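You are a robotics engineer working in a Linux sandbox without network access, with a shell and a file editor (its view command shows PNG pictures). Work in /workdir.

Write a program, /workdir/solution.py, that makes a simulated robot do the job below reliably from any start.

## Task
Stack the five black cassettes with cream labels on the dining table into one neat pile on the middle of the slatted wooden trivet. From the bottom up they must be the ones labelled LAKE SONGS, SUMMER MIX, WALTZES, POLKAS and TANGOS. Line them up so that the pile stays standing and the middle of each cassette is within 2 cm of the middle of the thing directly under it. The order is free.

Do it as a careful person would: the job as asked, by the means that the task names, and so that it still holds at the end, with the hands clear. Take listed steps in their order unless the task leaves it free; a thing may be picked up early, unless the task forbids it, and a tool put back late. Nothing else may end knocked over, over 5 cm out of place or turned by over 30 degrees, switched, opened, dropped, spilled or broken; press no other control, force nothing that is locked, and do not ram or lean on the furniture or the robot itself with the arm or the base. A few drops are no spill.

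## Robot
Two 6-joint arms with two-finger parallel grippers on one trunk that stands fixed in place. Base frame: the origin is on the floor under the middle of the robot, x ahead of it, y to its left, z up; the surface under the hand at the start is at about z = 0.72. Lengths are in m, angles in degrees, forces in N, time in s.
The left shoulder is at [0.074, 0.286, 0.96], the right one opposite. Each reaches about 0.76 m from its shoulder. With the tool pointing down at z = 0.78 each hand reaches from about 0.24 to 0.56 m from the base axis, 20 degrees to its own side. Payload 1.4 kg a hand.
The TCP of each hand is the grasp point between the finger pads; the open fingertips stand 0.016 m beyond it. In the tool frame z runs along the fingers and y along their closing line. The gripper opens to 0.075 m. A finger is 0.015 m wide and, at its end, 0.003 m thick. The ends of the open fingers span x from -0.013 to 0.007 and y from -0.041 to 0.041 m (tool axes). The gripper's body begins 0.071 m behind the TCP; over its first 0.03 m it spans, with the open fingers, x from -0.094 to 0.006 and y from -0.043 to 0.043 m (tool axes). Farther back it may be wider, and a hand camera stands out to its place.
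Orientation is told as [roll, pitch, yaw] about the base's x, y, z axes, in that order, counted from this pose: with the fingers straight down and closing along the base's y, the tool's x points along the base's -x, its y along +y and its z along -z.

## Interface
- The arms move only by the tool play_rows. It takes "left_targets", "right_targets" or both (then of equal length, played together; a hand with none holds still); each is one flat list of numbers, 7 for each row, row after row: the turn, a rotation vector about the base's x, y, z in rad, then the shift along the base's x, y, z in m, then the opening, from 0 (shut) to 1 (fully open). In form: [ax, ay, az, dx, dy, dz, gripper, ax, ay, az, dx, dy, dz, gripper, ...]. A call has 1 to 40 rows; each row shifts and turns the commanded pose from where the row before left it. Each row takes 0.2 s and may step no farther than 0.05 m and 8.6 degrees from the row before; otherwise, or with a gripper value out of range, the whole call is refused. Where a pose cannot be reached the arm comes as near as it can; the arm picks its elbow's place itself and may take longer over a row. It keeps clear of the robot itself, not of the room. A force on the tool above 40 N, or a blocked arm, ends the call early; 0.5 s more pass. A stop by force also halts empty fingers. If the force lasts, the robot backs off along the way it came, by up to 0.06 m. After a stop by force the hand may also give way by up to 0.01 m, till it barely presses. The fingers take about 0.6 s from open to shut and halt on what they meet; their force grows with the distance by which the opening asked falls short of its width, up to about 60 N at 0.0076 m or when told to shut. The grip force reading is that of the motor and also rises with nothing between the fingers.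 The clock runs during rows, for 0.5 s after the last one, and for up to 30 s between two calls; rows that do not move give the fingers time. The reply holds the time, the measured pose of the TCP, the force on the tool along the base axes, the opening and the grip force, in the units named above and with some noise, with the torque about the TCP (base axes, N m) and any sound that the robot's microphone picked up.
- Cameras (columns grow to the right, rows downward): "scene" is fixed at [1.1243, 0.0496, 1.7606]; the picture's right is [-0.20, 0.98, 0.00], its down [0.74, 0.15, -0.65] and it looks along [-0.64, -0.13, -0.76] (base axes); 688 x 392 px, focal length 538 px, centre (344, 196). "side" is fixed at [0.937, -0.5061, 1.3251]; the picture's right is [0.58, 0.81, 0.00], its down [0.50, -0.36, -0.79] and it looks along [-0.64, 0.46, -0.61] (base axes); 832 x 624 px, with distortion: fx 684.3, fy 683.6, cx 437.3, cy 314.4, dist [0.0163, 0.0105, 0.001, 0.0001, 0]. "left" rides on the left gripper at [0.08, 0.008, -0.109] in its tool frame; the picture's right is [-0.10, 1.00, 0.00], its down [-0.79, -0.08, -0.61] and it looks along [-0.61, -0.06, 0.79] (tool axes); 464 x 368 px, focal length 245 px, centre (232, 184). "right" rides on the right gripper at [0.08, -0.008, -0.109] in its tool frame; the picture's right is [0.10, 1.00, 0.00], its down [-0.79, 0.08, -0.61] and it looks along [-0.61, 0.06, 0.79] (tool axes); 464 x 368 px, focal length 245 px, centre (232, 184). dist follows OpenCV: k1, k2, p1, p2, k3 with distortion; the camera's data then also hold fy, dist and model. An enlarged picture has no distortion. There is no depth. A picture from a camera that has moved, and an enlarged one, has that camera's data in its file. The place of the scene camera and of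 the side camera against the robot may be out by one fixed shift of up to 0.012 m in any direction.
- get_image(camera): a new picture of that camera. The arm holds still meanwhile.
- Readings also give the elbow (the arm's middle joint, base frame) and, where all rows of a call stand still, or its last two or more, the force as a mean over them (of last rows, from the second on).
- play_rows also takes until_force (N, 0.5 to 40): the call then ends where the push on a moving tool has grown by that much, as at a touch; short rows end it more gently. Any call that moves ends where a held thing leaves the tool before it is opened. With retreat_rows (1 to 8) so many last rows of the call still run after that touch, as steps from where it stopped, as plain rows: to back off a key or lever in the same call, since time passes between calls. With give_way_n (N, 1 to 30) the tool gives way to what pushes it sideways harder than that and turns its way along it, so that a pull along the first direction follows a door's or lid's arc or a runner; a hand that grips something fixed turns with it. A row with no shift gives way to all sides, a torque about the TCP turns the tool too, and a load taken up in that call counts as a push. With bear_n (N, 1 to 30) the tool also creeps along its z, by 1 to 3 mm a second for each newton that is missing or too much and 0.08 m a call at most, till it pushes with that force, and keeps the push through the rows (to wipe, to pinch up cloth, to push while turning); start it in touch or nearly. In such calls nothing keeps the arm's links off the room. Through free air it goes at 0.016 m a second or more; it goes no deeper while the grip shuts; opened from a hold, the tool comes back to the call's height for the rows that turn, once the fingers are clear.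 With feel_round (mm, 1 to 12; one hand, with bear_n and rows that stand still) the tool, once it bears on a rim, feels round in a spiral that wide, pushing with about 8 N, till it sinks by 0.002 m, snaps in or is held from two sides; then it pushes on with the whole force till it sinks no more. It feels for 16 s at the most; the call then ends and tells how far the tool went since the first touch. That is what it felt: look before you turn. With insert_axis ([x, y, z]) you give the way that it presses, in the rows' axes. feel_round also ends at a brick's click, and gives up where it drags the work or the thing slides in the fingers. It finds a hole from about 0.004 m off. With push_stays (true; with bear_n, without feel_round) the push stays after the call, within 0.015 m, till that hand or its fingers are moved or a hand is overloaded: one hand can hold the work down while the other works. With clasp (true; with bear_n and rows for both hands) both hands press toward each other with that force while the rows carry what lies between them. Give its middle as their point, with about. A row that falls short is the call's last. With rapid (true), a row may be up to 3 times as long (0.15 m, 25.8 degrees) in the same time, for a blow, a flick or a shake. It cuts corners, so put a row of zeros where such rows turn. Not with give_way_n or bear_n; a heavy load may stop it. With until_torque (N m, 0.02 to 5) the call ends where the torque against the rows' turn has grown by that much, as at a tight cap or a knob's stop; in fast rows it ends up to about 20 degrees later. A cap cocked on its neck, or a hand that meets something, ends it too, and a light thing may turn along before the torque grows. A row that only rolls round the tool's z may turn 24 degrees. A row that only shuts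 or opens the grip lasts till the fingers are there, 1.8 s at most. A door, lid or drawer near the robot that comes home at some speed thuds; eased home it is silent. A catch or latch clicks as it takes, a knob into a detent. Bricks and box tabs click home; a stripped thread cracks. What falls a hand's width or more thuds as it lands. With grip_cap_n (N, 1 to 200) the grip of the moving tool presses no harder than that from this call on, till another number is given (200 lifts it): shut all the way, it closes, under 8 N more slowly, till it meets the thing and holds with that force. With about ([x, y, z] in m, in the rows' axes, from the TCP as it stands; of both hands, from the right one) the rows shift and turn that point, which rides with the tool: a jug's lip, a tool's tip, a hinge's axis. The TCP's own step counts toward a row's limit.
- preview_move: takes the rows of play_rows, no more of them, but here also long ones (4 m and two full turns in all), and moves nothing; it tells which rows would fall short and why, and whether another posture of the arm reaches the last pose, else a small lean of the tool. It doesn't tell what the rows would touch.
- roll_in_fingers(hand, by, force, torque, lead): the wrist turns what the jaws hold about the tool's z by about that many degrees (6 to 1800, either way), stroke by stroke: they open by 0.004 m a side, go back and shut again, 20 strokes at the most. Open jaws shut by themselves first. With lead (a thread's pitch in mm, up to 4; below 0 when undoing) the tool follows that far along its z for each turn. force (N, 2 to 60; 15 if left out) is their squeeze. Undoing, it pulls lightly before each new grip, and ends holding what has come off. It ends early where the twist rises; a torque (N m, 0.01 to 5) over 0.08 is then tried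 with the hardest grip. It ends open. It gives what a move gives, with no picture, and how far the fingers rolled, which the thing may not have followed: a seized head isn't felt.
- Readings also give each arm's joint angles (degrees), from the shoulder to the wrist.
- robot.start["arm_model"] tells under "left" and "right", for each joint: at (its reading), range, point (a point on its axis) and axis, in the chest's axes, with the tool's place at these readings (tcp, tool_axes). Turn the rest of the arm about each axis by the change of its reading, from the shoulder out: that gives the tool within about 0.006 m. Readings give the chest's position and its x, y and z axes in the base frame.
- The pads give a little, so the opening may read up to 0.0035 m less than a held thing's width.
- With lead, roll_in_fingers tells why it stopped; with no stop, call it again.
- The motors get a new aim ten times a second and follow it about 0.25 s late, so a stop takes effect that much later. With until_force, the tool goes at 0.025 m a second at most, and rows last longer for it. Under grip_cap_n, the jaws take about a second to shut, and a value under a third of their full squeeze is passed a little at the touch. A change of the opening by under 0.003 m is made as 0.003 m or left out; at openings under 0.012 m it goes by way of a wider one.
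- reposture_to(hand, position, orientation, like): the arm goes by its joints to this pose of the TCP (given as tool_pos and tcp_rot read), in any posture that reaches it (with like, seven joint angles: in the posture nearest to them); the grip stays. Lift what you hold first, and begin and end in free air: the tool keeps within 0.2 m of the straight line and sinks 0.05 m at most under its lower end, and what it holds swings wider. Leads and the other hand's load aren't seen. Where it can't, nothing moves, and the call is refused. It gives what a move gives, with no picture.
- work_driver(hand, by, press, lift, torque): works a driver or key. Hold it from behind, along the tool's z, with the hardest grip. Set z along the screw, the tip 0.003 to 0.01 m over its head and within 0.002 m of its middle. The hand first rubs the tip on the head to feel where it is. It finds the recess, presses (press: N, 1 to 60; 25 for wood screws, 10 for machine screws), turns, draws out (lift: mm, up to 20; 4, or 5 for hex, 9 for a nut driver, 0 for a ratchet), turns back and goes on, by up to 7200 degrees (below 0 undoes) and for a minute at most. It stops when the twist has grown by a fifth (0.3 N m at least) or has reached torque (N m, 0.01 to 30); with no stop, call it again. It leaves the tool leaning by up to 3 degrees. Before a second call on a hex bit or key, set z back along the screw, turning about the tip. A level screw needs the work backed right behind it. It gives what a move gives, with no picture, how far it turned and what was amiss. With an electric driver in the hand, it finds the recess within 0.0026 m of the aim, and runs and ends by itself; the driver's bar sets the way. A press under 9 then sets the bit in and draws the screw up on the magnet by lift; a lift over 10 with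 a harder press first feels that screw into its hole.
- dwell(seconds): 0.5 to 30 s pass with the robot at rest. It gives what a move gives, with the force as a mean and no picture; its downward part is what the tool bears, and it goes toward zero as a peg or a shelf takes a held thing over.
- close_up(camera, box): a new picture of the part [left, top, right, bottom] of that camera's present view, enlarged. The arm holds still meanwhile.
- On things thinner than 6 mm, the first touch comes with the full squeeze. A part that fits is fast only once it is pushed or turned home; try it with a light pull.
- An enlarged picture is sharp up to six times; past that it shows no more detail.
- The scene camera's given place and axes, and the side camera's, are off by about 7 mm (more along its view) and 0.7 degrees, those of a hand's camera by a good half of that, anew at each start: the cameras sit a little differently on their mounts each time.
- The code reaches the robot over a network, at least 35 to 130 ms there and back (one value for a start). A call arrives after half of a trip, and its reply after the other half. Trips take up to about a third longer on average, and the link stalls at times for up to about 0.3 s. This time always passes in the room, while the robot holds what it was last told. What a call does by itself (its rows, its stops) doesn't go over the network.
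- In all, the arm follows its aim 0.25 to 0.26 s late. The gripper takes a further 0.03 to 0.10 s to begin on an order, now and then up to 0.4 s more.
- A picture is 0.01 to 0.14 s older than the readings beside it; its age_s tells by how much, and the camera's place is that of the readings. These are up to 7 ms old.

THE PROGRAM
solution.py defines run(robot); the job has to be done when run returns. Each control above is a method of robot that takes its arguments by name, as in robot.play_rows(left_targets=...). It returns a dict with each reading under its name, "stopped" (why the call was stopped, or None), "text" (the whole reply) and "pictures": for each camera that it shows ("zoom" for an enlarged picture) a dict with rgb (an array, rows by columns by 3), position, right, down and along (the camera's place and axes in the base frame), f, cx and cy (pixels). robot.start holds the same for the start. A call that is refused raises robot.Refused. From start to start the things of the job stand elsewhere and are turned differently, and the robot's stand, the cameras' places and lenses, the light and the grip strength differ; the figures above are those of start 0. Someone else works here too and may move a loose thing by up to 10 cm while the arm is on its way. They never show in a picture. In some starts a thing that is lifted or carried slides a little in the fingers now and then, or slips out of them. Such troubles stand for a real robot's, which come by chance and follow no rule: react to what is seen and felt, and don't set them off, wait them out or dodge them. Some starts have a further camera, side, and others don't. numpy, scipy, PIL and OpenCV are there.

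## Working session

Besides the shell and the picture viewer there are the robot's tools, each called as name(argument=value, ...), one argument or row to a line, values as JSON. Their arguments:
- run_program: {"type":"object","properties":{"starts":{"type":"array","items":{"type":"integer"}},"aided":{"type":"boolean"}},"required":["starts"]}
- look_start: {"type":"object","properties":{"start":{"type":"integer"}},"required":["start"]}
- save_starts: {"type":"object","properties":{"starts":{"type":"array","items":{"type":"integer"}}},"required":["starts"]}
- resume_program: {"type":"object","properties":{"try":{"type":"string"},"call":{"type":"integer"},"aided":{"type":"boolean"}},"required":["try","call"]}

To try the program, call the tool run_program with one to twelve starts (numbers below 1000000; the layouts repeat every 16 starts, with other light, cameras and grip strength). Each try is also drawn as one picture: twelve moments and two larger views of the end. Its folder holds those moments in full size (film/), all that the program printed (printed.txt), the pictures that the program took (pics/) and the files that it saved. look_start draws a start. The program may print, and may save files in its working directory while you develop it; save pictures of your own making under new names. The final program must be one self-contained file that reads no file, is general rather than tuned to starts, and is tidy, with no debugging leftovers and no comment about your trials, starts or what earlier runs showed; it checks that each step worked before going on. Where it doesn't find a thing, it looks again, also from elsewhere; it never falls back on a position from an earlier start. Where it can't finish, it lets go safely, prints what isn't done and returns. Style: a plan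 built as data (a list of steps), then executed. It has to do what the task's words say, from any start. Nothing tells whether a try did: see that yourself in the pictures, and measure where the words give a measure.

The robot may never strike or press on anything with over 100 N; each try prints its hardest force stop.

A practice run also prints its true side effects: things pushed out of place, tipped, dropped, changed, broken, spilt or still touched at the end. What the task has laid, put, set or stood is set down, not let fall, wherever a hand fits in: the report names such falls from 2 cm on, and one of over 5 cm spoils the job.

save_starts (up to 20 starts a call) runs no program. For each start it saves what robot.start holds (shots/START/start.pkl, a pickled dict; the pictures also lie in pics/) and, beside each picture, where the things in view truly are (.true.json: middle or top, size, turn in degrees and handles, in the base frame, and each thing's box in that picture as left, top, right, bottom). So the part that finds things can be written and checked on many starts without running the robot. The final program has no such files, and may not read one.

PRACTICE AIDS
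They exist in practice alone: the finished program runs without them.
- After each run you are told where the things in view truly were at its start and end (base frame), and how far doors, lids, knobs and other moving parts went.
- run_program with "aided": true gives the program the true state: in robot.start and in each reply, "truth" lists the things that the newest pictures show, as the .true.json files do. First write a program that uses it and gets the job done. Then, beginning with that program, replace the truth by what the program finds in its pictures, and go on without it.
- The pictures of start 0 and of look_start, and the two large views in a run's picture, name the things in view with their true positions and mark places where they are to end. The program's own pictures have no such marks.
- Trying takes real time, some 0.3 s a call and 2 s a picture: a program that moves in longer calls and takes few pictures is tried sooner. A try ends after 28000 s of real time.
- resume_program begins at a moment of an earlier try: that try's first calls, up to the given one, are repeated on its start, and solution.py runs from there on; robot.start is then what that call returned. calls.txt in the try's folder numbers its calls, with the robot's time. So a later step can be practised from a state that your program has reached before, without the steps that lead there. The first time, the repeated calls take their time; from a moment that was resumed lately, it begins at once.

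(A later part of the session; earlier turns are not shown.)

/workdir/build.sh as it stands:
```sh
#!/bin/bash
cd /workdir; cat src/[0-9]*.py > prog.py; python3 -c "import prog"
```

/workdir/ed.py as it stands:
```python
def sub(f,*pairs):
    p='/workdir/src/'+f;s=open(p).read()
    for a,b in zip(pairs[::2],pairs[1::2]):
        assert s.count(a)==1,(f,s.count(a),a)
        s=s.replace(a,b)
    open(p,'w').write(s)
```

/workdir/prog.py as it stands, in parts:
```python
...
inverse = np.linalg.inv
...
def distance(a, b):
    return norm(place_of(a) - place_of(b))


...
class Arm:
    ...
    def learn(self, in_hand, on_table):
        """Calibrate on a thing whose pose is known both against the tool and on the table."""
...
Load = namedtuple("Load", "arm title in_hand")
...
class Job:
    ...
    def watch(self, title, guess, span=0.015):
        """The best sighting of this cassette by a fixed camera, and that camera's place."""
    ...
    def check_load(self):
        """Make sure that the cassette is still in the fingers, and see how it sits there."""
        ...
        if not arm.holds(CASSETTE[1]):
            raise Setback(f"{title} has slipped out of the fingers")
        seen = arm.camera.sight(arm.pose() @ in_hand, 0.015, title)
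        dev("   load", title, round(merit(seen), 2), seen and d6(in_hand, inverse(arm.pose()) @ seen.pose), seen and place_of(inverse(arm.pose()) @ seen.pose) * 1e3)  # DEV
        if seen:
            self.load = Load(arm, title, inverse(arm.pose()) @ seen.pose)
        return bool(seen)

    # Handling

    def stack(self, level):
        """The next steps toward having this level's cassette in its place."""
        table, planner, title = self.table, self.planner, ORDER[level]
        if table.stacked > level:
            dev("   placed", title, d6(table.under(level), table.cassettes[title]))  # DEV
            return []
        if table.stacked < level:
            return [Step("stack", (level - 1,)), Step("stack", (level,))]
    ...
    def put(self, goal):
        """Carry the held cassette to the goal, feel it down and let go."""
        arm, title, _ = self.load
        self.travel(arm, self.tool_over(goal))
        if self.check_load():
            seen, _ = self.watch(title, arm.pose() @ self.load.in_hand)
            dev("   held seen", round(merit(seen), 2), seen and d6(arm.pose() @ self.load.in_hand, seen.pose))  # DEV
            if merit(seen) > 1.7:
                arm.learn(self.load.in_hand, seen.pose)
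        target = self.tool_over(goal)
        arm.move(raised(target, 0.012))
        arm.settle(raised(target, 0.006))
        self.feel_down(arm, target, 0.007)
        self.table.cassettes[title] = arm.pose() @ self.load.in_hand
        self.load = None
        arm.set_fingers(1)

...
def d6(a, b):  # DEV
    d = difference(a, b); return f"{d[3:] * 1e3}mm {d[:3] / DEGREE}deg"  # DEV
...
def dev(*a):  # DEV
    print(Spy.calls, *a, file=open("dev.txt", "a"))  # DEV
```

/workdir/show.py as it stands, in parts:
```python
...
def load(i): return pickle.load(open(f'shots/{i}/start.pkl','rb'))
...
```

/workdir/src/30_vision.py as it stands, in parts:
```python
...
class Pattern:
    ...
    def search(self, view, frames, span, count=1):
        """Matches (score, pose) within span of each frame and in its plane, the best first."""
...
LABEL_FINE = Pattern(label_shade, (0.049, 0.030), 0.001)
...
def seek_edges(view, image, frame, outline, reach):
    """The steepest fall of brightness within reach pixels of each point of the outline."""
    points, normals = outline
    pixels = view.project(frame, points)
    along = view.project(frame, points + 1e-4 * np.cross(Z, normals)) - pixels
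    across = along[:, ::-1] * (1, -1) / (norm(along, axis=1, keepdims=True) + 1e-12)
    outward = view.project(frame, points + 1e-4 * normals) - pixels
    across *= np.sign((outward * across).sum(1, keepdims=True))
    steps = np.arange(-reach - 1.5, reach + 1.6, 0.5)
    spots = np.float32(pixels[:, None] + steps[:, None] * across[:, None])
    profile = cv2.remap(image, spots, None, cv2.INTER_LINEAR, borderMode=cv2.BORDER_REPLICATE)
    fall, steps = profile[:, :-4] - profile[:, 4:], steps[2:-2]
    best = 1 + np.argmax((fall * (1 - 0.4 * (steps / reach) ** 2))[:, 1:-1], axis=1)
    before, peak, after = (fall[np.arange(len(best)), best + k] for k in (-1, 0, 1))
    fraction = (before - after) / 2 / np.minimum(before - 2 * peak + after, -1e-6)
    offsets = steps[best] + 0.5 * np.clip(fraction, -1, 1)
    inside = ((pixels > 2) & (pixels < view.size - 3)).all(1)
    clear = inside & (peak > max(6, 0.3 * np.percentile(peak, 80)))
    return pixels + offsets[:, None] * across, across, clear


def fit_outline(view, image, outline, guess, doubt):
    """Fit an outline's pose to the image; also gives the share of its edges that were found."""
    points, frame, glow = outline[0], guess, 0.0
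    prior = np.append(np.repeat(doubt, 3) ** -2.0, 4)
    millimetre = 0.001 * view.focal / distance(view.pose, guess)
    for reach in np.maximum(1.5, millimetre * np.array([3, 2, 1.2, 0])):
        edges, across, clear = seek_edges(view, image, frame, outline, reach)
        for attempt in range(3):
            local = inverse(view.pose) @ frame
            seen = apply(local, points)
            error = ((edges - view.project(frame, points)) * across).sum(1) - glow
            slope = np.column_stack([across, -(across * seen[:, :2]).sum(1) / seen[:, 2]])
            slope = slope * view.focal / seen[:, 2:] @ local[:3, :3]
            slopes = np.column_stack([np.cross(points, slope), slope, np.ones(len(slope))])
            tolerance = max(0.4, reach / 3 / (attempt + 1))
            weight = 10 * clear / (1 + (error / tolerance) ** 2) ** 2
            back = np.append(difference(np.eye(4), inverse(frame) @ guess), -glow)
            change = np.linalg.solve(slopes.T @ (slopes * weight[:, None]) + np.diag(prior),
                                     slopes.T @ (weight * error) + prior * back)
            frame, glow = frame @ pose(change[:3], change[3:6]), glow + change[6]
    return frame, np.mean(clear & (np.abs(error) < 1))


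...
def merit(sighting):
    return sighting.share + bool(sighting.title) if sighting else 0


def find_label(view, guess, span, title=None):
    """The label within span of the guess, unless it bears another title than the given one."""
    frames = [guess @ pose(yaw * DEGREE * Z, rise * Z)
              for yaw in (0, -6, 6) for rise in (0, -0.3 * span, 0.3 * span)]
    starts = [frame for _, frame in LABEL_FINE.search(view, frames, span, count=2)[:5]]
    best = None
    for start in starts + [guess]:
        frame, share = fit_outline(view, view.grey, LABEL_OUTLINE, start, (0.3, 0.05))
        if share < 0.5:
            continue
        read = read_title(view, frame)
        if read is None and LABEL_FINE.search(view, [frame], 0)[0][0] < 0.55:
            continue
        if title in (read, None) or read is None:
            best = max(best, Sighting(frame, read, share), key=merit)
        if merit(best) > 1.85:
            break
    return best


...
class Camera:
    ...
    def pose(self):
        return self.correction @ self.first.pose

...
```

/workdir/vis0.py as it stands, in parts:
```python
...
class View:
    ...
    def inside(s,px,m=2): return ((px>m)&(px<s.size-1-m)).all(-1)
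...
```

```bash
cd /workdir; python - <<'E'
from ed import sub
sub('30_vision.py',
'''    clear = inside & (peak > max(6, 0.3 * np.percentile(peak, 80)))
    return pixels + offsets[:, None] * across, across, clear
''','''    clear = inside & (peak > max(6, 0.3 * np.percentile(peak, 80)))
    return pixels + offsets[:, None] * across, across, clear, inside
''',
"edges, across, clear = seek_edges(","edges, across, clear, inside = seek_edges(",
"    return frame, np.mean(clear & (np.abs(error) < 1))\n","    return frame, np.mean(clear & (np.abs(error) < 1)) / max(inside.mean(), 0.7)\n",
'''        if read is None and LABEL_FINE.search(view, [frame], 0)[0][0] < 0.55:
            continue
''','''        doubtful = share < 0.75 and distance(frame, guess) > 0.004
        if read is None and (doubtful or LABEL_FINE.search(view, [frame], 0)[0][0] < 0.55):
            continue
''')
sub('60_job.py',
'''        if self.check_load():
            seen, _ = self.watch(title, arm.pose() @ self.load.in_hand)
            dev("   held seen", round(merit(seen), 2), seen and d6(arm.pose() @ self.load.in_hand, seen.pose))  # DEV
            if merit(seen) > 1.7:
                arm.learn(self.load.in_hand, seen.pose)
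''','''        self.watch_load()
''',
'''    # Handling
''','''    def watch_load(self):
        """Check the load, and let a fixed camera correct either the arm or the seat in the fingers."""
        seat_seen = self.check_load()
        arm, title, in_hand = self.load
        seen, _ = self.watch(title, arm.pose() @ in_hand)
        dev("   held seen", round(merit(seen), 2), seen and d6(arm.pose() @ in_hand, seen.pose))  # DEV
        if merit(seen) > 1.7:
            if seat_seen:
                arm.learn(in_hand, seen.pose)
            self.load = Load(arm, title, inverse(arm.pose()) @ seen.pose)

    # Handling
''')
E
./build.sh && cp prog.py solution.py; cat > rep.sh <<'E'
#!/bin/bash
cd /workdir; for r in "$@"; do for d in runs/${r}*; do echo "== $d"; grep -E "held|SETBACK|BLIND|placed|FORCE|way|Error|line " $d/dev.txt | awk '!($2=="placed" && s[$3 $4 $5 $6]++)' | sed 's/; the commanded pose is now the measured one//; s/  */ /g' | cut -c1-140; done; done
E
chmod +x rep.sh
```

```text
(no output)
```

run_program(
  starts=[4,2,3,5,6,8],
)

```text
start 4: the program ran to its end; ended at 408 s after 304 calls; force stops 0; side effects: none; picture: runs/016_start4/film.png
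truly, at the start (base frame, m): cassette middle [0.546, 0.268, 0.725], turned -90.0 degrees; slatted trivet middle [0.67, -0.052, 0.724], turned -137.0 degrees; cassette middle [0.542, -0.27, 0.725], turned -90.0 degrees; cassette middle [0.378, 0.098, 0.725], turned -90.0 degrees; cassette middle [0.477, -0.023, 0.725], turned -90.0 degrees; cassette middle [0.402, -0.201, 0.725], turned -90.0 degrees
truly, at the end (base frame, m): cassette middle [0.672, -0.051, 0.733], turned 18.0 degrees; slatted trivet middle [0.67, -0.052, 0.724], turned -137.0 degrees; cassette middle [0.672, -0.051, 0.744], turned -161.0 degrees; cassette middle [0.673, -0.054, 0.755], turned -160.0 degrees; cassette middle [0.674, -0.05, 0.766], turned -160.0 degrees; cassette middle [0.674, -0.052, 0.777], turned -159.0 degrees
All five cassettes are stacked.

start 2: the program ran to its end; ended at 45 s after 42 calls; force stops 0; side effects: none; picture: runs/016_start2/film.png
truly, at the start (base frame, m): cassette middle [0.48, 0.241, 0.725], turned -90.0 degrees; slatted trivet middle [0.525, 0.025, 0.724], turned 63.0 degrees; cassette middle [0.476, -0.301, 0.725], turned -90.0 degrees; cassette middle [0.277, 0.091, 0.725], turned -90.0 degrees; cassette middle [0.353, -0.042, 0.725], turned -90.0 degrees; cassette middle [0.387, -0.168, 0.725], turned -90.0 degrees
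truly, at the end (base frame, m): cassette middle [0.48, 0.241, 0.725], turned -90.0 degrees; slatted trivet middle [0.525, 0.025, 0.724], turned 63.0 degrees; cassette middle [0.476, -0.301, 0.725], turned -90.0 degrees; cassette middle [0.277, 0.091, 0.725], turned -90.0 degrees; cassette middle [0.353, -0.042, 0.725], turned -90.0 degrees; cassette middle [0.387, -0.168, 0.725], turned -90.0 degrees
calibrate: the left arm did not get to its place
clear_hands: the left arm did not get to its place
clear_hands: the left arm did not get to its place
clear_hands: the left arm did not get to its place
clear_hands: the left arm did not get to its place
clear_hands: the left arm did not get to its place
clear_hands: the left arm did not get to its place
clear_hands: the left arm did not get to its place
clear_hands: the left arm did not get to its place
clear_hands: the left arm did not get to its place
Not stacked: LAKE SONGS, SUMMER MIX, WALTZES, POLKAS, TANGOS

start 3: the program ran to its end; ended at 64 s after 45 calls; force stops 0; side effects: none; picture: runs/016_start3/film.png
truly, at the start (base frame, m): cassette middle [0.43, 0.256, 0.725], turned -90.0 degrees; slatted trivet middle [0.555, -0.043, 0.724], turned 99.0 degrees; cassette middle [0.523, -0.389, 0.725], turned -90.0 degrees; cassette middle [0.311, 0.169, 0.725], turned -90.0 degrees; cassette middle [0.311, -0.024, 0.725], turned -90.0 degrees; cassette middle [0.331, -0.3, 0.725], turned -90.0 degrees
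truly, at the end (base frame, m): cassette middle [0.43, 0.256, 0.725], turned -90.0 degrees; slatted trivet middle [0.555, -0.043, 0.724], turned 99.0 degrees; cassette middle [0.523, -0.389, 0.725], turned -90.0 degrees; cassette middle [0.311, 0.169, 0.725], turned -90.0 degrees; cassette middle [0.311, -0.024, 0.725], turned -90.0 degrees; cassette middle [0.331, -0.3, 0.725], turned -90.0 degrees
calibrate: the left arm did not get to its place
clear_hands: the left arm did not get to its place
clear_hands: the left arm did not get to its place
clear_hands: the left arm did not get to its place
clear_hands: the left arm did not get to its place
clear_hands: the left arm did not get to its place
clear_hands: the left arm did not get to its place
clear_hands: the left arm did not get to its place
clear_hands: the left arm did not get to its place
clear_hands: the left arm did not get to its place
Not stacked: LAKE SONGS, SUMMER MIX, WALTZES, POLKAS, TANGOS

start 5: the program ran to its end; ended at 54 s after 42 calls; force stops 0; side effects: none; picture: runs/016_start5/film.png
truly, at the start (base frame, m): cassette middle [0.561, 0.255, 0.725], turned -90.0 degrees; slatted trivet middle [0.556, 0.018, 0.724], turned 178.0 degrees; cassette middle [0.551, -0.26, 0.725], turned -90.0 degrees; cassette middle [0.31, 0.182, 0.725], turned -90.0 degrees; cassette middle [0.312, 0.018, 0.725], turned -90.0 degrees; cassette middle [0.418, -0.218, 0.725], turned -90.0 degrees
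truly, at the end (base frame, m): cassette middle [0.561, 0.255, 0.725], turned -90.0 degrees; slatted trivet middle [0.556, 0.018, 0.724], turned 178.0 degrees; cassette middle [0.551, -0.26, 0.725], turned -90.0 degrees; cassette middle [0.31, 0.182, 0.725], turned -90.0 degrees; cassette middle [0.312, 0.018, 0.725], turned -90.0 degrees; cassette middle [0.418, -0.218, 0.725], turned -90.0 degrees
calibrate: the left arm did not get to its place
clear_hands: the left arm did not get to its place
clear_hands: the left arm did not get to its place
clear_hands: the left arm did not get to its place
clear_hands: the left arm did not get to its place
clear_hands: the left arm did not get to its place
clear_hands: the left arm did not get to its place
clear_hands: the left arm did not get to its place
clear_hands: the left arm did not get to its place
clear_hands: the left arm did not get to its place
Not stacked: LAKE SONGS, SUMMER MIX, WALTZES, POLKAS, TANGOS

start 6: the program ran to its end; ended at 103 s after 76 calls; force stops 0; side effects: none; picture: runs/016_start6/film.png
truly, at the start (base frame, m): cassette middle [0.513, 0.223, 0.725], turned -90.0 degrees; slatted trivet middle [0.584, -0.04, 0.724], turned -171.0 degrees; cassette middle [0.491, -0.257, 0.725], turned -90.0 degrees; cassette middle [0.326, 0.143, 0.725], turned -90.0 degrees; cassette middle [0.431, 0.03, 0.725], turned -90.0 degrees; cassette middle [0.404, -0.199, 0.725], turned -90.0 degrees
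truly, at the end (base frame, m): cassette middle [0.513, 0.223, 0.725], turned -90.0 degrees; slatted trivet middle [0.584, -0.04, 0.724], turned -171.0 degrees; cassette middle [0.491, -0.257, 0.725], turned -90.0 degrees; cassette middle [0.326, 0.143, 0.725], turned -90.0 degrees; cassette middle [0.431, 0.03, 0.725], turned -90.0 degrees; cassette middle [0.404, -0.199, 0.725], turned -90.0 degrees
calibrate: the left arm did not get to its place
clear_hands: the left arm did not get to its place
take: the left arm did not get to its place
clear_hands: the left arm did not get to its place
take: the left arm did not get to its place
clear_hands: the left arm did not get to its place
drag: the left arm did not get to its place
clear_hands: the left arm did not get to its place
Not stacked: LAKE SONGS, SUMMER MIX, WALTZES, POLKAS, TANGOS

start 8: the program ran to its end; ended at 58 s after 44 calls; force stops 0; side effects: none; picture: runs/016_start8/film.png
truly, at the start (base frame, m): cassette middle [0.563, 0.244, 0.725], turned -90.0 degrees; slatted trivet middle [0.561, -0.067, 0.724], turned -14.0 degrees; cassette middle [0.478, -0.334, 0.725], turned -90.0 degrees; cassette middle [0.265, 0.08, 0.725], turned -90.0 degrees; cassette middle [0.411, -0.09, 0.725], turned -90.0 degrees; cassette middle [0.278, -0.242, 0.725], turned -90.0 degrees
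truly, at the end (base frame, m): cassette middle [0.563, 0.244, 0.725], turned -90.0 degrees; slatted trivet middle [0.561, -0.067, 0.724], turned -14.0 degrees; cassette middle [0.478, -0.334, 0.725], turned -90.0 degrees; cassette middle [0.265, 0.08, 0.725], turned -90.0 degrees; cassette middle [0.411, -0.09, 0.725], turned -90.0 degrees; cassette middle [0.278, -0.242, 0.725], turned -90.0 degrees
calibrate: the left arm did not get to its place
clear_hands: the left arm did not get to its place
clear_hands: the left arm did not get to its place
clear_hands: the left arm did not get to its place
clear_hands: the left arm did not get to its place
clear_hands: the left arm did not get to its place
clear_hands: the left arm did not get to its place
clear_hands: the left arm did not get to its place
clear_hands: the left arm did not get to its place
clear_hands: the left arm did not get to its place
Not stacked: LAKE SONGS, SUMMER MIX, WALTZES, POLKAS, TANGOS
```

```bash
cd /workdir && ls && wc -l src/*.py && ls runs | tail -20 && head -60 runs/016_start2/dev.txt && head -60 runs/016_start2/calls.txt
```

```text
__pycache__
build.sh
dev.py
ed.py
exp.py
kin.py
mc.py
meas.pkl
mont.py
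o1.txt
o2.txt
pics
plansim.py
prog.py
reach.py
rect.py
rep.sh
runs
shots
show.py
solution.py
src
start0
t1.py
t10.py
t11.py
t12.py
t2.py
t3.py
t4.py
t5.py
t6.py
t7.py
t8.py
t9.py
texts.pkl
vis0.py
vis1.py
   32 src/10_head.py
   92 src/15_lettering.py
   92 src/20_geometry.py
  304 src/30_vision.py
  231 src/40_arm.py
  269 src/50_plan.py
  367 src/60_job.py
   20 src/90_dev.py
 1407 total
010_start1
010_start12
010_start13
010_start15
010_start4
010_start7
011_start15
011_start4
012_start4
013_start4
014_start4
015_start15
015_start4
015_start7
016_start2
016_start3
016_start4
016_start5
016_start6
016_start8
2       reset [-1.7  1.5  0.2]mm [ 0.1  0.2 -0.1]deg -> [-1.9  1.3  0.3]mm [ 0.1  0.2 -0.1]deg
21    trivet scene 0.86 0.86 0.001
26    fingers left [ 8.2 -1.9 -1.4] 0.76 misfit 0.007 0.003
29    guide LAKE SONGS 2.0 [-1.  -8.8 -6.6]mm [ 0.2  2.2 -1.5]deg True
32    guide POLKAS 2.0 [ 0.2 -2.7  3.3]mm [-0.7  0.  -0. ]deg True
33 SETBACK calibrate the left arm did not get to its place 
34 SETBACK clear_hands the left arm did not get to its place 
35 SETBACK clear_hands the left arm did not get to its place 
36 SETBACK clear_hands the left arm did not get to its place 
37 SETBACK clear_hands the left arm did not get to its place 
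38 SETBACK clear_hands the left arm did not get to its place 
39 SETBACK clear_hands the left arm did not get to its place 
40 SETBACK clear_hands the left arm did not get to its place 
41 SETBACK clear_hands the left arm did not get to its place 
42 SETBACK clear_hands the left arm did not get to its place 
1 3.5 s play_rows
2 4.2 s reposture_to
3 4.3 s get_image
4 4.7 s close_up
5 4.8 s close_up
6 4.9 s close_up
7 5.1 s close_up
8 5.2 s close_up
9 5.3 s close_up
10 5.5 s close_up
11 5.6 s close_up
12 5.7 s get_image
13 6.2 s close_up
14 6.3 s close_up
15 6.5 s close_up
16 6.7 s close_up
17 6.8 s close_up
18 7.0 s close_up
19 7.1 s close_up
20 7.3 s get_image
21 7.9 s close_up
22 9.3 s play_rows
23 14.1 s play_rows
24 14.2 s close_up
25 16.0 s play_rows
26 16.1 s close_up
27 19.5 s play_rows
28 19.6 s close_up
29 19.7 s close_up
30 23.4 s play_rows
31 23.5 s close_up
32 23.6 s close_up
33 28.3 s play_rows
34 33.9 s play_rows
35 35.3 s play_rows
36 36.7 s play_rows
37 38.1 s play_rows
38 39.5 s play_rows
39 40.9 s play_rows
40 42.3 s play_rows
41 43.7 s play_rows
42 45.1 s play_rows
```

```bash
cd /workdir && cat src/10_head.py src/20_geometry.py src/40_arm.py
```

```text
"""Stack five labelled cassettes on the middle of a slatted trivet.

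The fixed cameras find the trivet and the cassettes and read their titles. A hand camera
guides each grip and measures how the cassette sits in the fingers; what it sees also
calibrates its arm. The job is a list of steps, which is drawn up anew after any setback.
Lengths are in metres, angles in radians, poses are 4 x 4 matrices.
"""
import contextlib
import itertools
from collections import deque, namedtuple
from operator import attrgetter

import cv2
import numpy as np
from scipy.optimize import least_squares
from scipy.spatial.transform import Rotation

ORDER = ["LAKE SONGS", "SUMMER MIX", "WALTZES", "POLKAS", "TANGOS"]
TABLE_Z = 0.72
WORK_MIDDLE, WORK_SPAN = (0.5, 0.0), 0.56

# A thing's frame lies in the middle of its top face; a cassette's x runs along its title.
CASSETTE = np.array([0.100, 0.064, 0.011])
LABEL_HALF, LABEL_Y = (0.0445, 0.02225), 0.004
WINDOW_HALF, WINDOW_Y, WINDOW_ROUND = (0.02845, 0.00855), -0.00265, 0.0042
HUB_X, HUB_RADIUS = 0.020, 0.0059
TITLE_Y = 0.017
TRIVET = np.array([0.164, 0.120, 0.008])
SLAT_PITCH, SLAT_GAP, SLAT_DEPTH = 0.0142, 0.0064, 0.0025
ROD_Y, ROD_WIDTH = 0.040, 0.005

# The titles as they stand on the labels, one character for each square millimetre.


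class Setback(Exception):
    """A step did not work out; the job looks again and plans anew."""


# ---------------------------------------------------------------------------- geometry

X, Y, Z = np.eye(3)
DEGREE = np.pi / 180
inverse = np.linalg.inv
norm = np.linalg.norm


def pose(turn=(0, 0, 0), shift=(0, 0, 0)):
    """The pose, or array of poses, with these rotation vectors and shifts."""
    turn, shift = np.broadcast_arrays(np.asarray(turn, float), np.asarray(shift, float))
    result = np.tile(np.eye(4), turn.shape[:-1] + (1, 1))
    rotations = Rotation.from_rotvec(turn.reshape(-1, 3).copy()).as_matrix()
    result[..., :3, :3] = rotations.reshape(turn.shape[:-1] + (3, 3))
    result[..., :3, 3] = shift
    return result


def turned(axis, angle):
    return pose(turn=np.multiply.outer(angle, axis))


def shifted(shift):
    return pose(shift=shift)


def raised(frame, height):
    return shifted(height * Z) @ frame


def place_of(frame):
    return frame[..., :3, 3]


def turn_of(frame):
    turns = Rotation.from_matrix(frame[..., :3, :3].reshape(-1, 3, 3)).as_rotvec()
    return turns.reshape(frame.shape[:-2] + (3,))


def yaw_of(frame):
    return np.arctan2(frame[1, 0], frame[0, 0])


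def tilt_of(frame):
    return np.arccos(np.clip(frame[2, 2], -1, 1))


def lying(x, y, z, yaw):
    return pose(yaw * Z, (x, y, z))


def apply(frame, points):
    return points @ np.swapaxes(frame[..., :3, :3], -1, -2) + frame[..., None, :3, 3]


def difference(start, end):
    """The turn and the shift from one pose to another, in the outer axes."""
    return np.concatenate([turn_of(end @ inverse(start)), place_of(end) - place_of(start)], -1)


def distance(a, b):
    return norm(place_of(a) - place_of(b))


def level_distance(a, b):
    return norm((place_of(a) - place_of(b))[:2])


def yaw_between(a, b):
    """The smallest turn from a to b for things that look alike from both ends."""
    return (yaw_of(b) - yaw_of(a) + np.pi / 2) % np.pi - np.pi / 2


def line(start, end, step):
    """Poses along the straight way from start to end, without the start."""
    turn, shift = np.split(difference(start, end), 2)
    count = int(max(norm(shift), 0.2 * norm(turn)) / step) + 1
    share = np.linspace(0, 1, count + 1)[1:, None]
    poses = pose(share * turn) @ start
    poses[:, :3, 3] = place_of(start) + share * shift
    return poses


def grid(xs, ys):
    x, y = np.meshgrid(xs, ys)
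    return np.stack([x, y, 0 * x], -1)


# -------------------------------------------------------------------------------- arms

FINGERS_DOWN = turned(Y, np.pi)
# The joints' working range, short of their stops and of a stretched elbow, and the give beyond it.
JOINT_LIMITS = np.array([[-120, -60, 44, -82, -82, -112], [120, 110, 160, 82, 82, 112]]) * DEGREE
JOINT_GIVE = 5 * DEGREE
JOINT_STEP = np.array([5, 5, 6, 6, 8, 8]) * DEGREE
JOINT_FRICTION = np.array([0.2, 0.25, 0.35, 0.25, 0.33, 0.3]) * DEGREE
SHOULDER_FRICTION_PER_METRE = 1.1 * DEGREE
# How far the joints' readings, the arm's foot and the tool may be from the truth.
CALIBRATION_DOUBT = np.concatenate([np.array([1, 1, 1.2, 2.5, 1.3, 1.7]) * DEGREE,
                                    (0.02, 0.02, 0.012), (0.002, 0.002, 0.002)])
OPEN_WIDTH = 0.075
GRIP_FORCE = 25
# The corners of an open finger's end in the tool's frame, the tip first.
FINGER_OUTLINE = 0.001 * np.array([
    (5, 39, 16), (5, 40.4, 14.5), (5, 44.1, -5.5), (-22, 37.5, -1), (-15, 37.5, 7.7),
    (-9.4, 37.5, 14), (-6.5, 37.5, 16.2), (-4, 37.5, 16.8), (4, 37.5, 16.2)])


class Chain:
    """An arm's kinematics: heading, shoulder, elbow, and the wrist's pitch, yaw and roll."""

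    def __init__(self, model, chest):
        points, axes = np.array(model["point"]) + chest, np.array(model["axis"])
        upper, fore = points[3] - points[1], points[4] - points[3]
        wrist = points[5] + axes[5] * ((points[6] - points[5]) @ axes[5])
        self.foot = np.append(points[0, :2], points[1, 2])
        self.lengths = [norm(link) for link in (points[1] - self.foot, upper, fore, wrist - points[4])]
        self.wrist = np.array(model["tool_axes"]) @ (wrist - model["tcp"] - chest)
        self.crook = model["at"][3] * DEGREE - np.arccos(upper @ fore / norm(upper) / norm(fore))

    def tool(self, joints):
        heading, shoulder, elbow, wrist, yaw, roll = np.moveaxis(joints, -1, 0)
        offset, upper, fore, hand = self.lengths
        return (shifted(self.foot) @ turned(Z, heading) @ shifted(offset * X)
                @ turned(Y, shoulder) @ shifted(upper * Z)
                @ turned(Y, elbow - self.crook) @ shifted(fore * Z)
                @ turned(Y, wrist + self.crook) @ shifted(hand * Z)
                @ turned(X, -yaw) @ turned(Z, roll) @ shifted(-self.wrist))

    def joints(self, tool):
        """The joint angles for this pose; beyond the arm's reach the elbow is straight."""
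        offset, upper, fore, hand = self.lengths
        x, y, z = np.moveaxis(place_of(tool @ shifted(self.wrist)) - self.foot, -1, 0)
        heading = np.arctan2(y, x)
        local = turned(Z, -heading) @ tool
        yaw = np.arcsin(np.clip(local[..., 1, 2], -1, 1))
        pitch = np.arctan2(local[..., 0, 2], -local[..., 2, 2])
        roll = np.arctan2(local[..., 1, 0], local[..., 1, 1])
        out, up = np.hypot(x, y) - offset - hand * np.sin(pitch), z + hand * np.cos(pitch)
        bend = np.arccos(np.clip((out**2 + up**2 - upper**2 - fore**2) / (2 * upper * fore), -1, 1))
        shoulder = np.arctan2(out, up) - np.arctan2(fore * np.sin(bend), upper + fore * np.cos(bend))
        elbow = bend + self.crook
        return np.stack([heading, shoulder, elbow, np.pi - pitch - shoulder - elbow, yaw, roll], -1)


class HandCamera(Camera):
    """A camera that rides on an arm's gripper."""

    def __init__(self, arm):
        super().__init__(arm.robot, arm.side)
        self.arm = arm
        self.mount = inverse(arm.read_pose) @ self.first.pose

    def pose(self):
        return self.arm.pose() @ self.correction @ self.mount

    def find_fingers(self):
        """Correct the camera's place on the gripper from where it sees the open fingertips."""
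        views = []
        for opening in (0, 1):
            self.arm.set_fingers(opening)
            views.append(self.zoom(self.arm.pose() @ shifted(0.01 * Z), (0.01, 0.058, 0.01)))
        before, view = views
        exposure = np.median(view.rgb / (before.rgb + 1), axis=(0, 1))
        moved = np.clip(norm(blurred(view.rgb - exposure * before.rgb, 1), axis=2) / 20 - 0.5, 0, 1)
        tool, fingers = self.arm.pose(), [FINGER_OUTLINE * (1, side, 1) for side in (-1, 1)]
        tips, misfits = zip(*[match_silhouette(moved, view.project(tool, finger)) for finger in fingers])

        def correction(values):
            return shifted(values[:3]) @ self.mount @ turned(Z, values[3]) @ inverse(self.mount)

        def errors(values):
            expected = view.project(tool @ inverse(correction(values)), np.array(fingers)[:, 0])
            return (expected - tips).ravel()

        values = least_squares(errors, np.zeros(4)).x
        dev("   fingers", self.name, values[:3] * 1e3, round(values[3] / DEGREE, 2), "misfit %.3f %.3f" % misfits)  # DEV
        if max(misfits) > 0.05 or norm(values[:3]) > 0.016 or abs(values[3]) > 2 * DEGREE:
            return False
        self.correction = correction(values) @ self.correction
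        return True


class Arm:
    """One arm, steered in the table's frame through a model that learns from sightings."""

    def __init__(self, robot, side):
        self.robot, self.side = robot, side
        self.chain = Chain(robot.start["arm_model"][side], np.array(robot.start["chest position"]))
        self.calibration = 0 * CALIBRATION_DOUBT
        self.evidence = []
        self.trim = np.zeros(6)
        self.opening = 1.0
        self.note(robot.start)
        self.aim = self.read_pose
        self.camera = HandCamera(self)

    def note(self, reply):
        turn = Rotation.from_euler("xyz", reply[self.side + "_tcp_rot"], degrees=True)
        self.read_pose = pose(turn.as_rotvec(), reply[self.side + "_tool_pos"]) @ FINGERS_DOWN
        self.joints = self.chain.joints(self.read_pose)
        self.readings = list(reply[self.side + "_joint angles"])
        self.width = reply[self.side + "_width"]

    def model(self, joints, calibration):
        offsets, foot, tool = np.split(calibration, (6, 9))
        return shifted(foot) @ self.chain.tool(joints + offsets) @ shifted(tool)

    def pose(self):
        return self.model(self.joints, self.calibration)

    def joints_for(self, target):
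        offsets, foot, tool = np.split(self.calibration, (6, 9))
        return self.chain.joints(shifted(-foot) @ target @ shifted(-tool)) - offsets

    def leeways(self, tool):
        """How far each joint stays from its limits at this pose, both as read and truly."""
        joints = np.array([self.joints_for(tool), self.chain.joints(tool)])
        return np.minimum(joints - JOINT_LIMITS[0], JOINT_LIMITS[1] - joints).min(0)

    def leeway(self, tool):
        return self.leeways(tool).min(-1)

    def learn(self, in_hand, on_table):
        """Calibrate on a thing whose pose is known both against the tool and on the table."""
        self.evidence.append((self.joints, in_hand, on_table))
        joints, in_hand, on_table = map(np.array, zip(*self.evidence))
        doubt = np.tile(np.repeat([0.4 * DEGREE, 0.002], 3), (len(joints), 1))
        doubt[-1, 3:] /= 3  # the arm's present posture matters most

        def errors(scaled):
            expected = self.model(joints, scaled * CALIBRATION_DOUBT) @ in_hand
            return np.append(difference(expected, on_table) / doubt, scaled)

        start = self.calibration / CALIBRATION_DOUBT
        self.calibration = least_squares(errors, start, loss="soft_l1", f_scale=2).x * CALIBRATION_DOUBT

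    def play(self, aims, **options):
        """Command these poses, one for each row."""
        for first in range(0, len(aims), 40):
            part = np.array([self.aim, *aims[first:first + 40]])
            steps = difference(part[:-1], part[1:])
            rows = np.column_stack([steps, np.full(len(steps), self.opening)])
            reply = self.robot.play_rows(**{self.side + "_targets": rows.ravel().tolist()}, **options)
            self.reply = reply
            self.note(reply)
            self.aim = part[-1]
            if reply["stopped"]:
                self.aim = self.read_pose
                raise Setback(f"the {self.side} arm was stopped: {reply['stopped']}")

    def aim_for(self, joints):
        """The command for these joint angles; the robot would shift one that it can't reach."""
        low, high = JOINT_LIMITS
        return self.chain.tool(np.clip(joints + self.trim, low - JOINT_GIVE, high + JOINT_GIVE))

    def follow(self, path):
        """Move along these tool poses, leading each joint by its friction on the way."""
        friction = JOINT_FRICTION.copy()
        friction[1] += SHOULDER_FRICTION_PER_METRE * norm((place_of(path[-1]) - self.chain.foot)[:2])
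        before, lead, aims = self.joints, 0, [self.aim]
        for after in self.joints_for(path):
            rows = int(np.abs((after - before) / JOINT_STEP).max()) + 1
            lead = np.clip(lead + 4 * (after - before), -friction, friction)
            for joints in np.linspace(before, after, rows + 1)[1:]:
                aims.extend(line(aims[-1], self.aim_for(joints + lead), 0.029))
            before = after
        self.play(aims[1:] + [aims[-1], self.aim_for(before)])
        if self.miss(path[-1]) > 0.025:
            raise Setback(f"the {self.side} arm did not get to its place")

    def move(self, target, step=0.008):
        self.follow(line(self.pose(), target, step))

    def settle(self, target, tolerance=0.0015):
        """Close in on a nearby pose; tells whether the tool got there."""
        for _ in range(5):
            self.move(target, 0.004)
            dev("      settle", d6(target, self.pose()), (self.chain.joints(self.aim) - self.joints) / DEGREE, self.joints / DEGREE)  # DEV
            if self.miss(target) < tolerance:
                return True
            error = self.joints_for(target) - self.joints
            self.trim = np.clip(self.trim + 0.4 * error, -0.6 * DEGREE, 0.6 * DEGREE)
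        return self.miss(target) < 2.5 * tolerance

    def relax(self):
        """Stop pressing: command the pose that the arm has."""
        self.play([*line(self.aim, self.aim_for(self.joints), 0.029)])

    def within_reach(self, path):
        """The path, drawn toward the shoulder and leant where it would overstretch the arm."""
        path = path.copy()
        for _ in range(50):
            far = self.leeways(path)[:, 2] < 0
            outward = path[far, :2, 3] - self.chain.foot[:2]
            path[far, :2, 3] -= 0.002 * outward / norm(outward, axis=1, keepdims=True)
        return self.model(np.clip(self.joints_for(path), *JOINT_LIMITS), self.calibration)

    def reset_aim(self):
        """Put the robot's commanded pose where it is meant to be, as rows only add to it."""
        angles = Rotation.from_matrix((self.aim @ FINGERS_DOWN)[:3, :3]).as_euler("xyz", degrees=True)
        before = self.read_pose  # DEV
        with contextlib.suppress(self.robot.Refused):
            self.note(self.robot.reposture_to(hand=self.side, position=place_of(self.aim).tolist(),
                                              orientation=angles.tolist(), like=self.readings))
        dev("      reset", d6(self.aim, before), "->", d6(self.aim, self.read_pose))  # DEV

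    def miss(self, target):
        error = difference(self.pose(), target)
        return max(0.06 * norm(error[:3]), norm(error[3:]))

    def set_fingers(self, opening):
        self.opening = opening
        self.play([self.aim] * 4, grip_cap_n=GRIP_FORCE)

    def holds(self, width):
        return self.opening == 0 and abs(self.width - width) < 0.005
```

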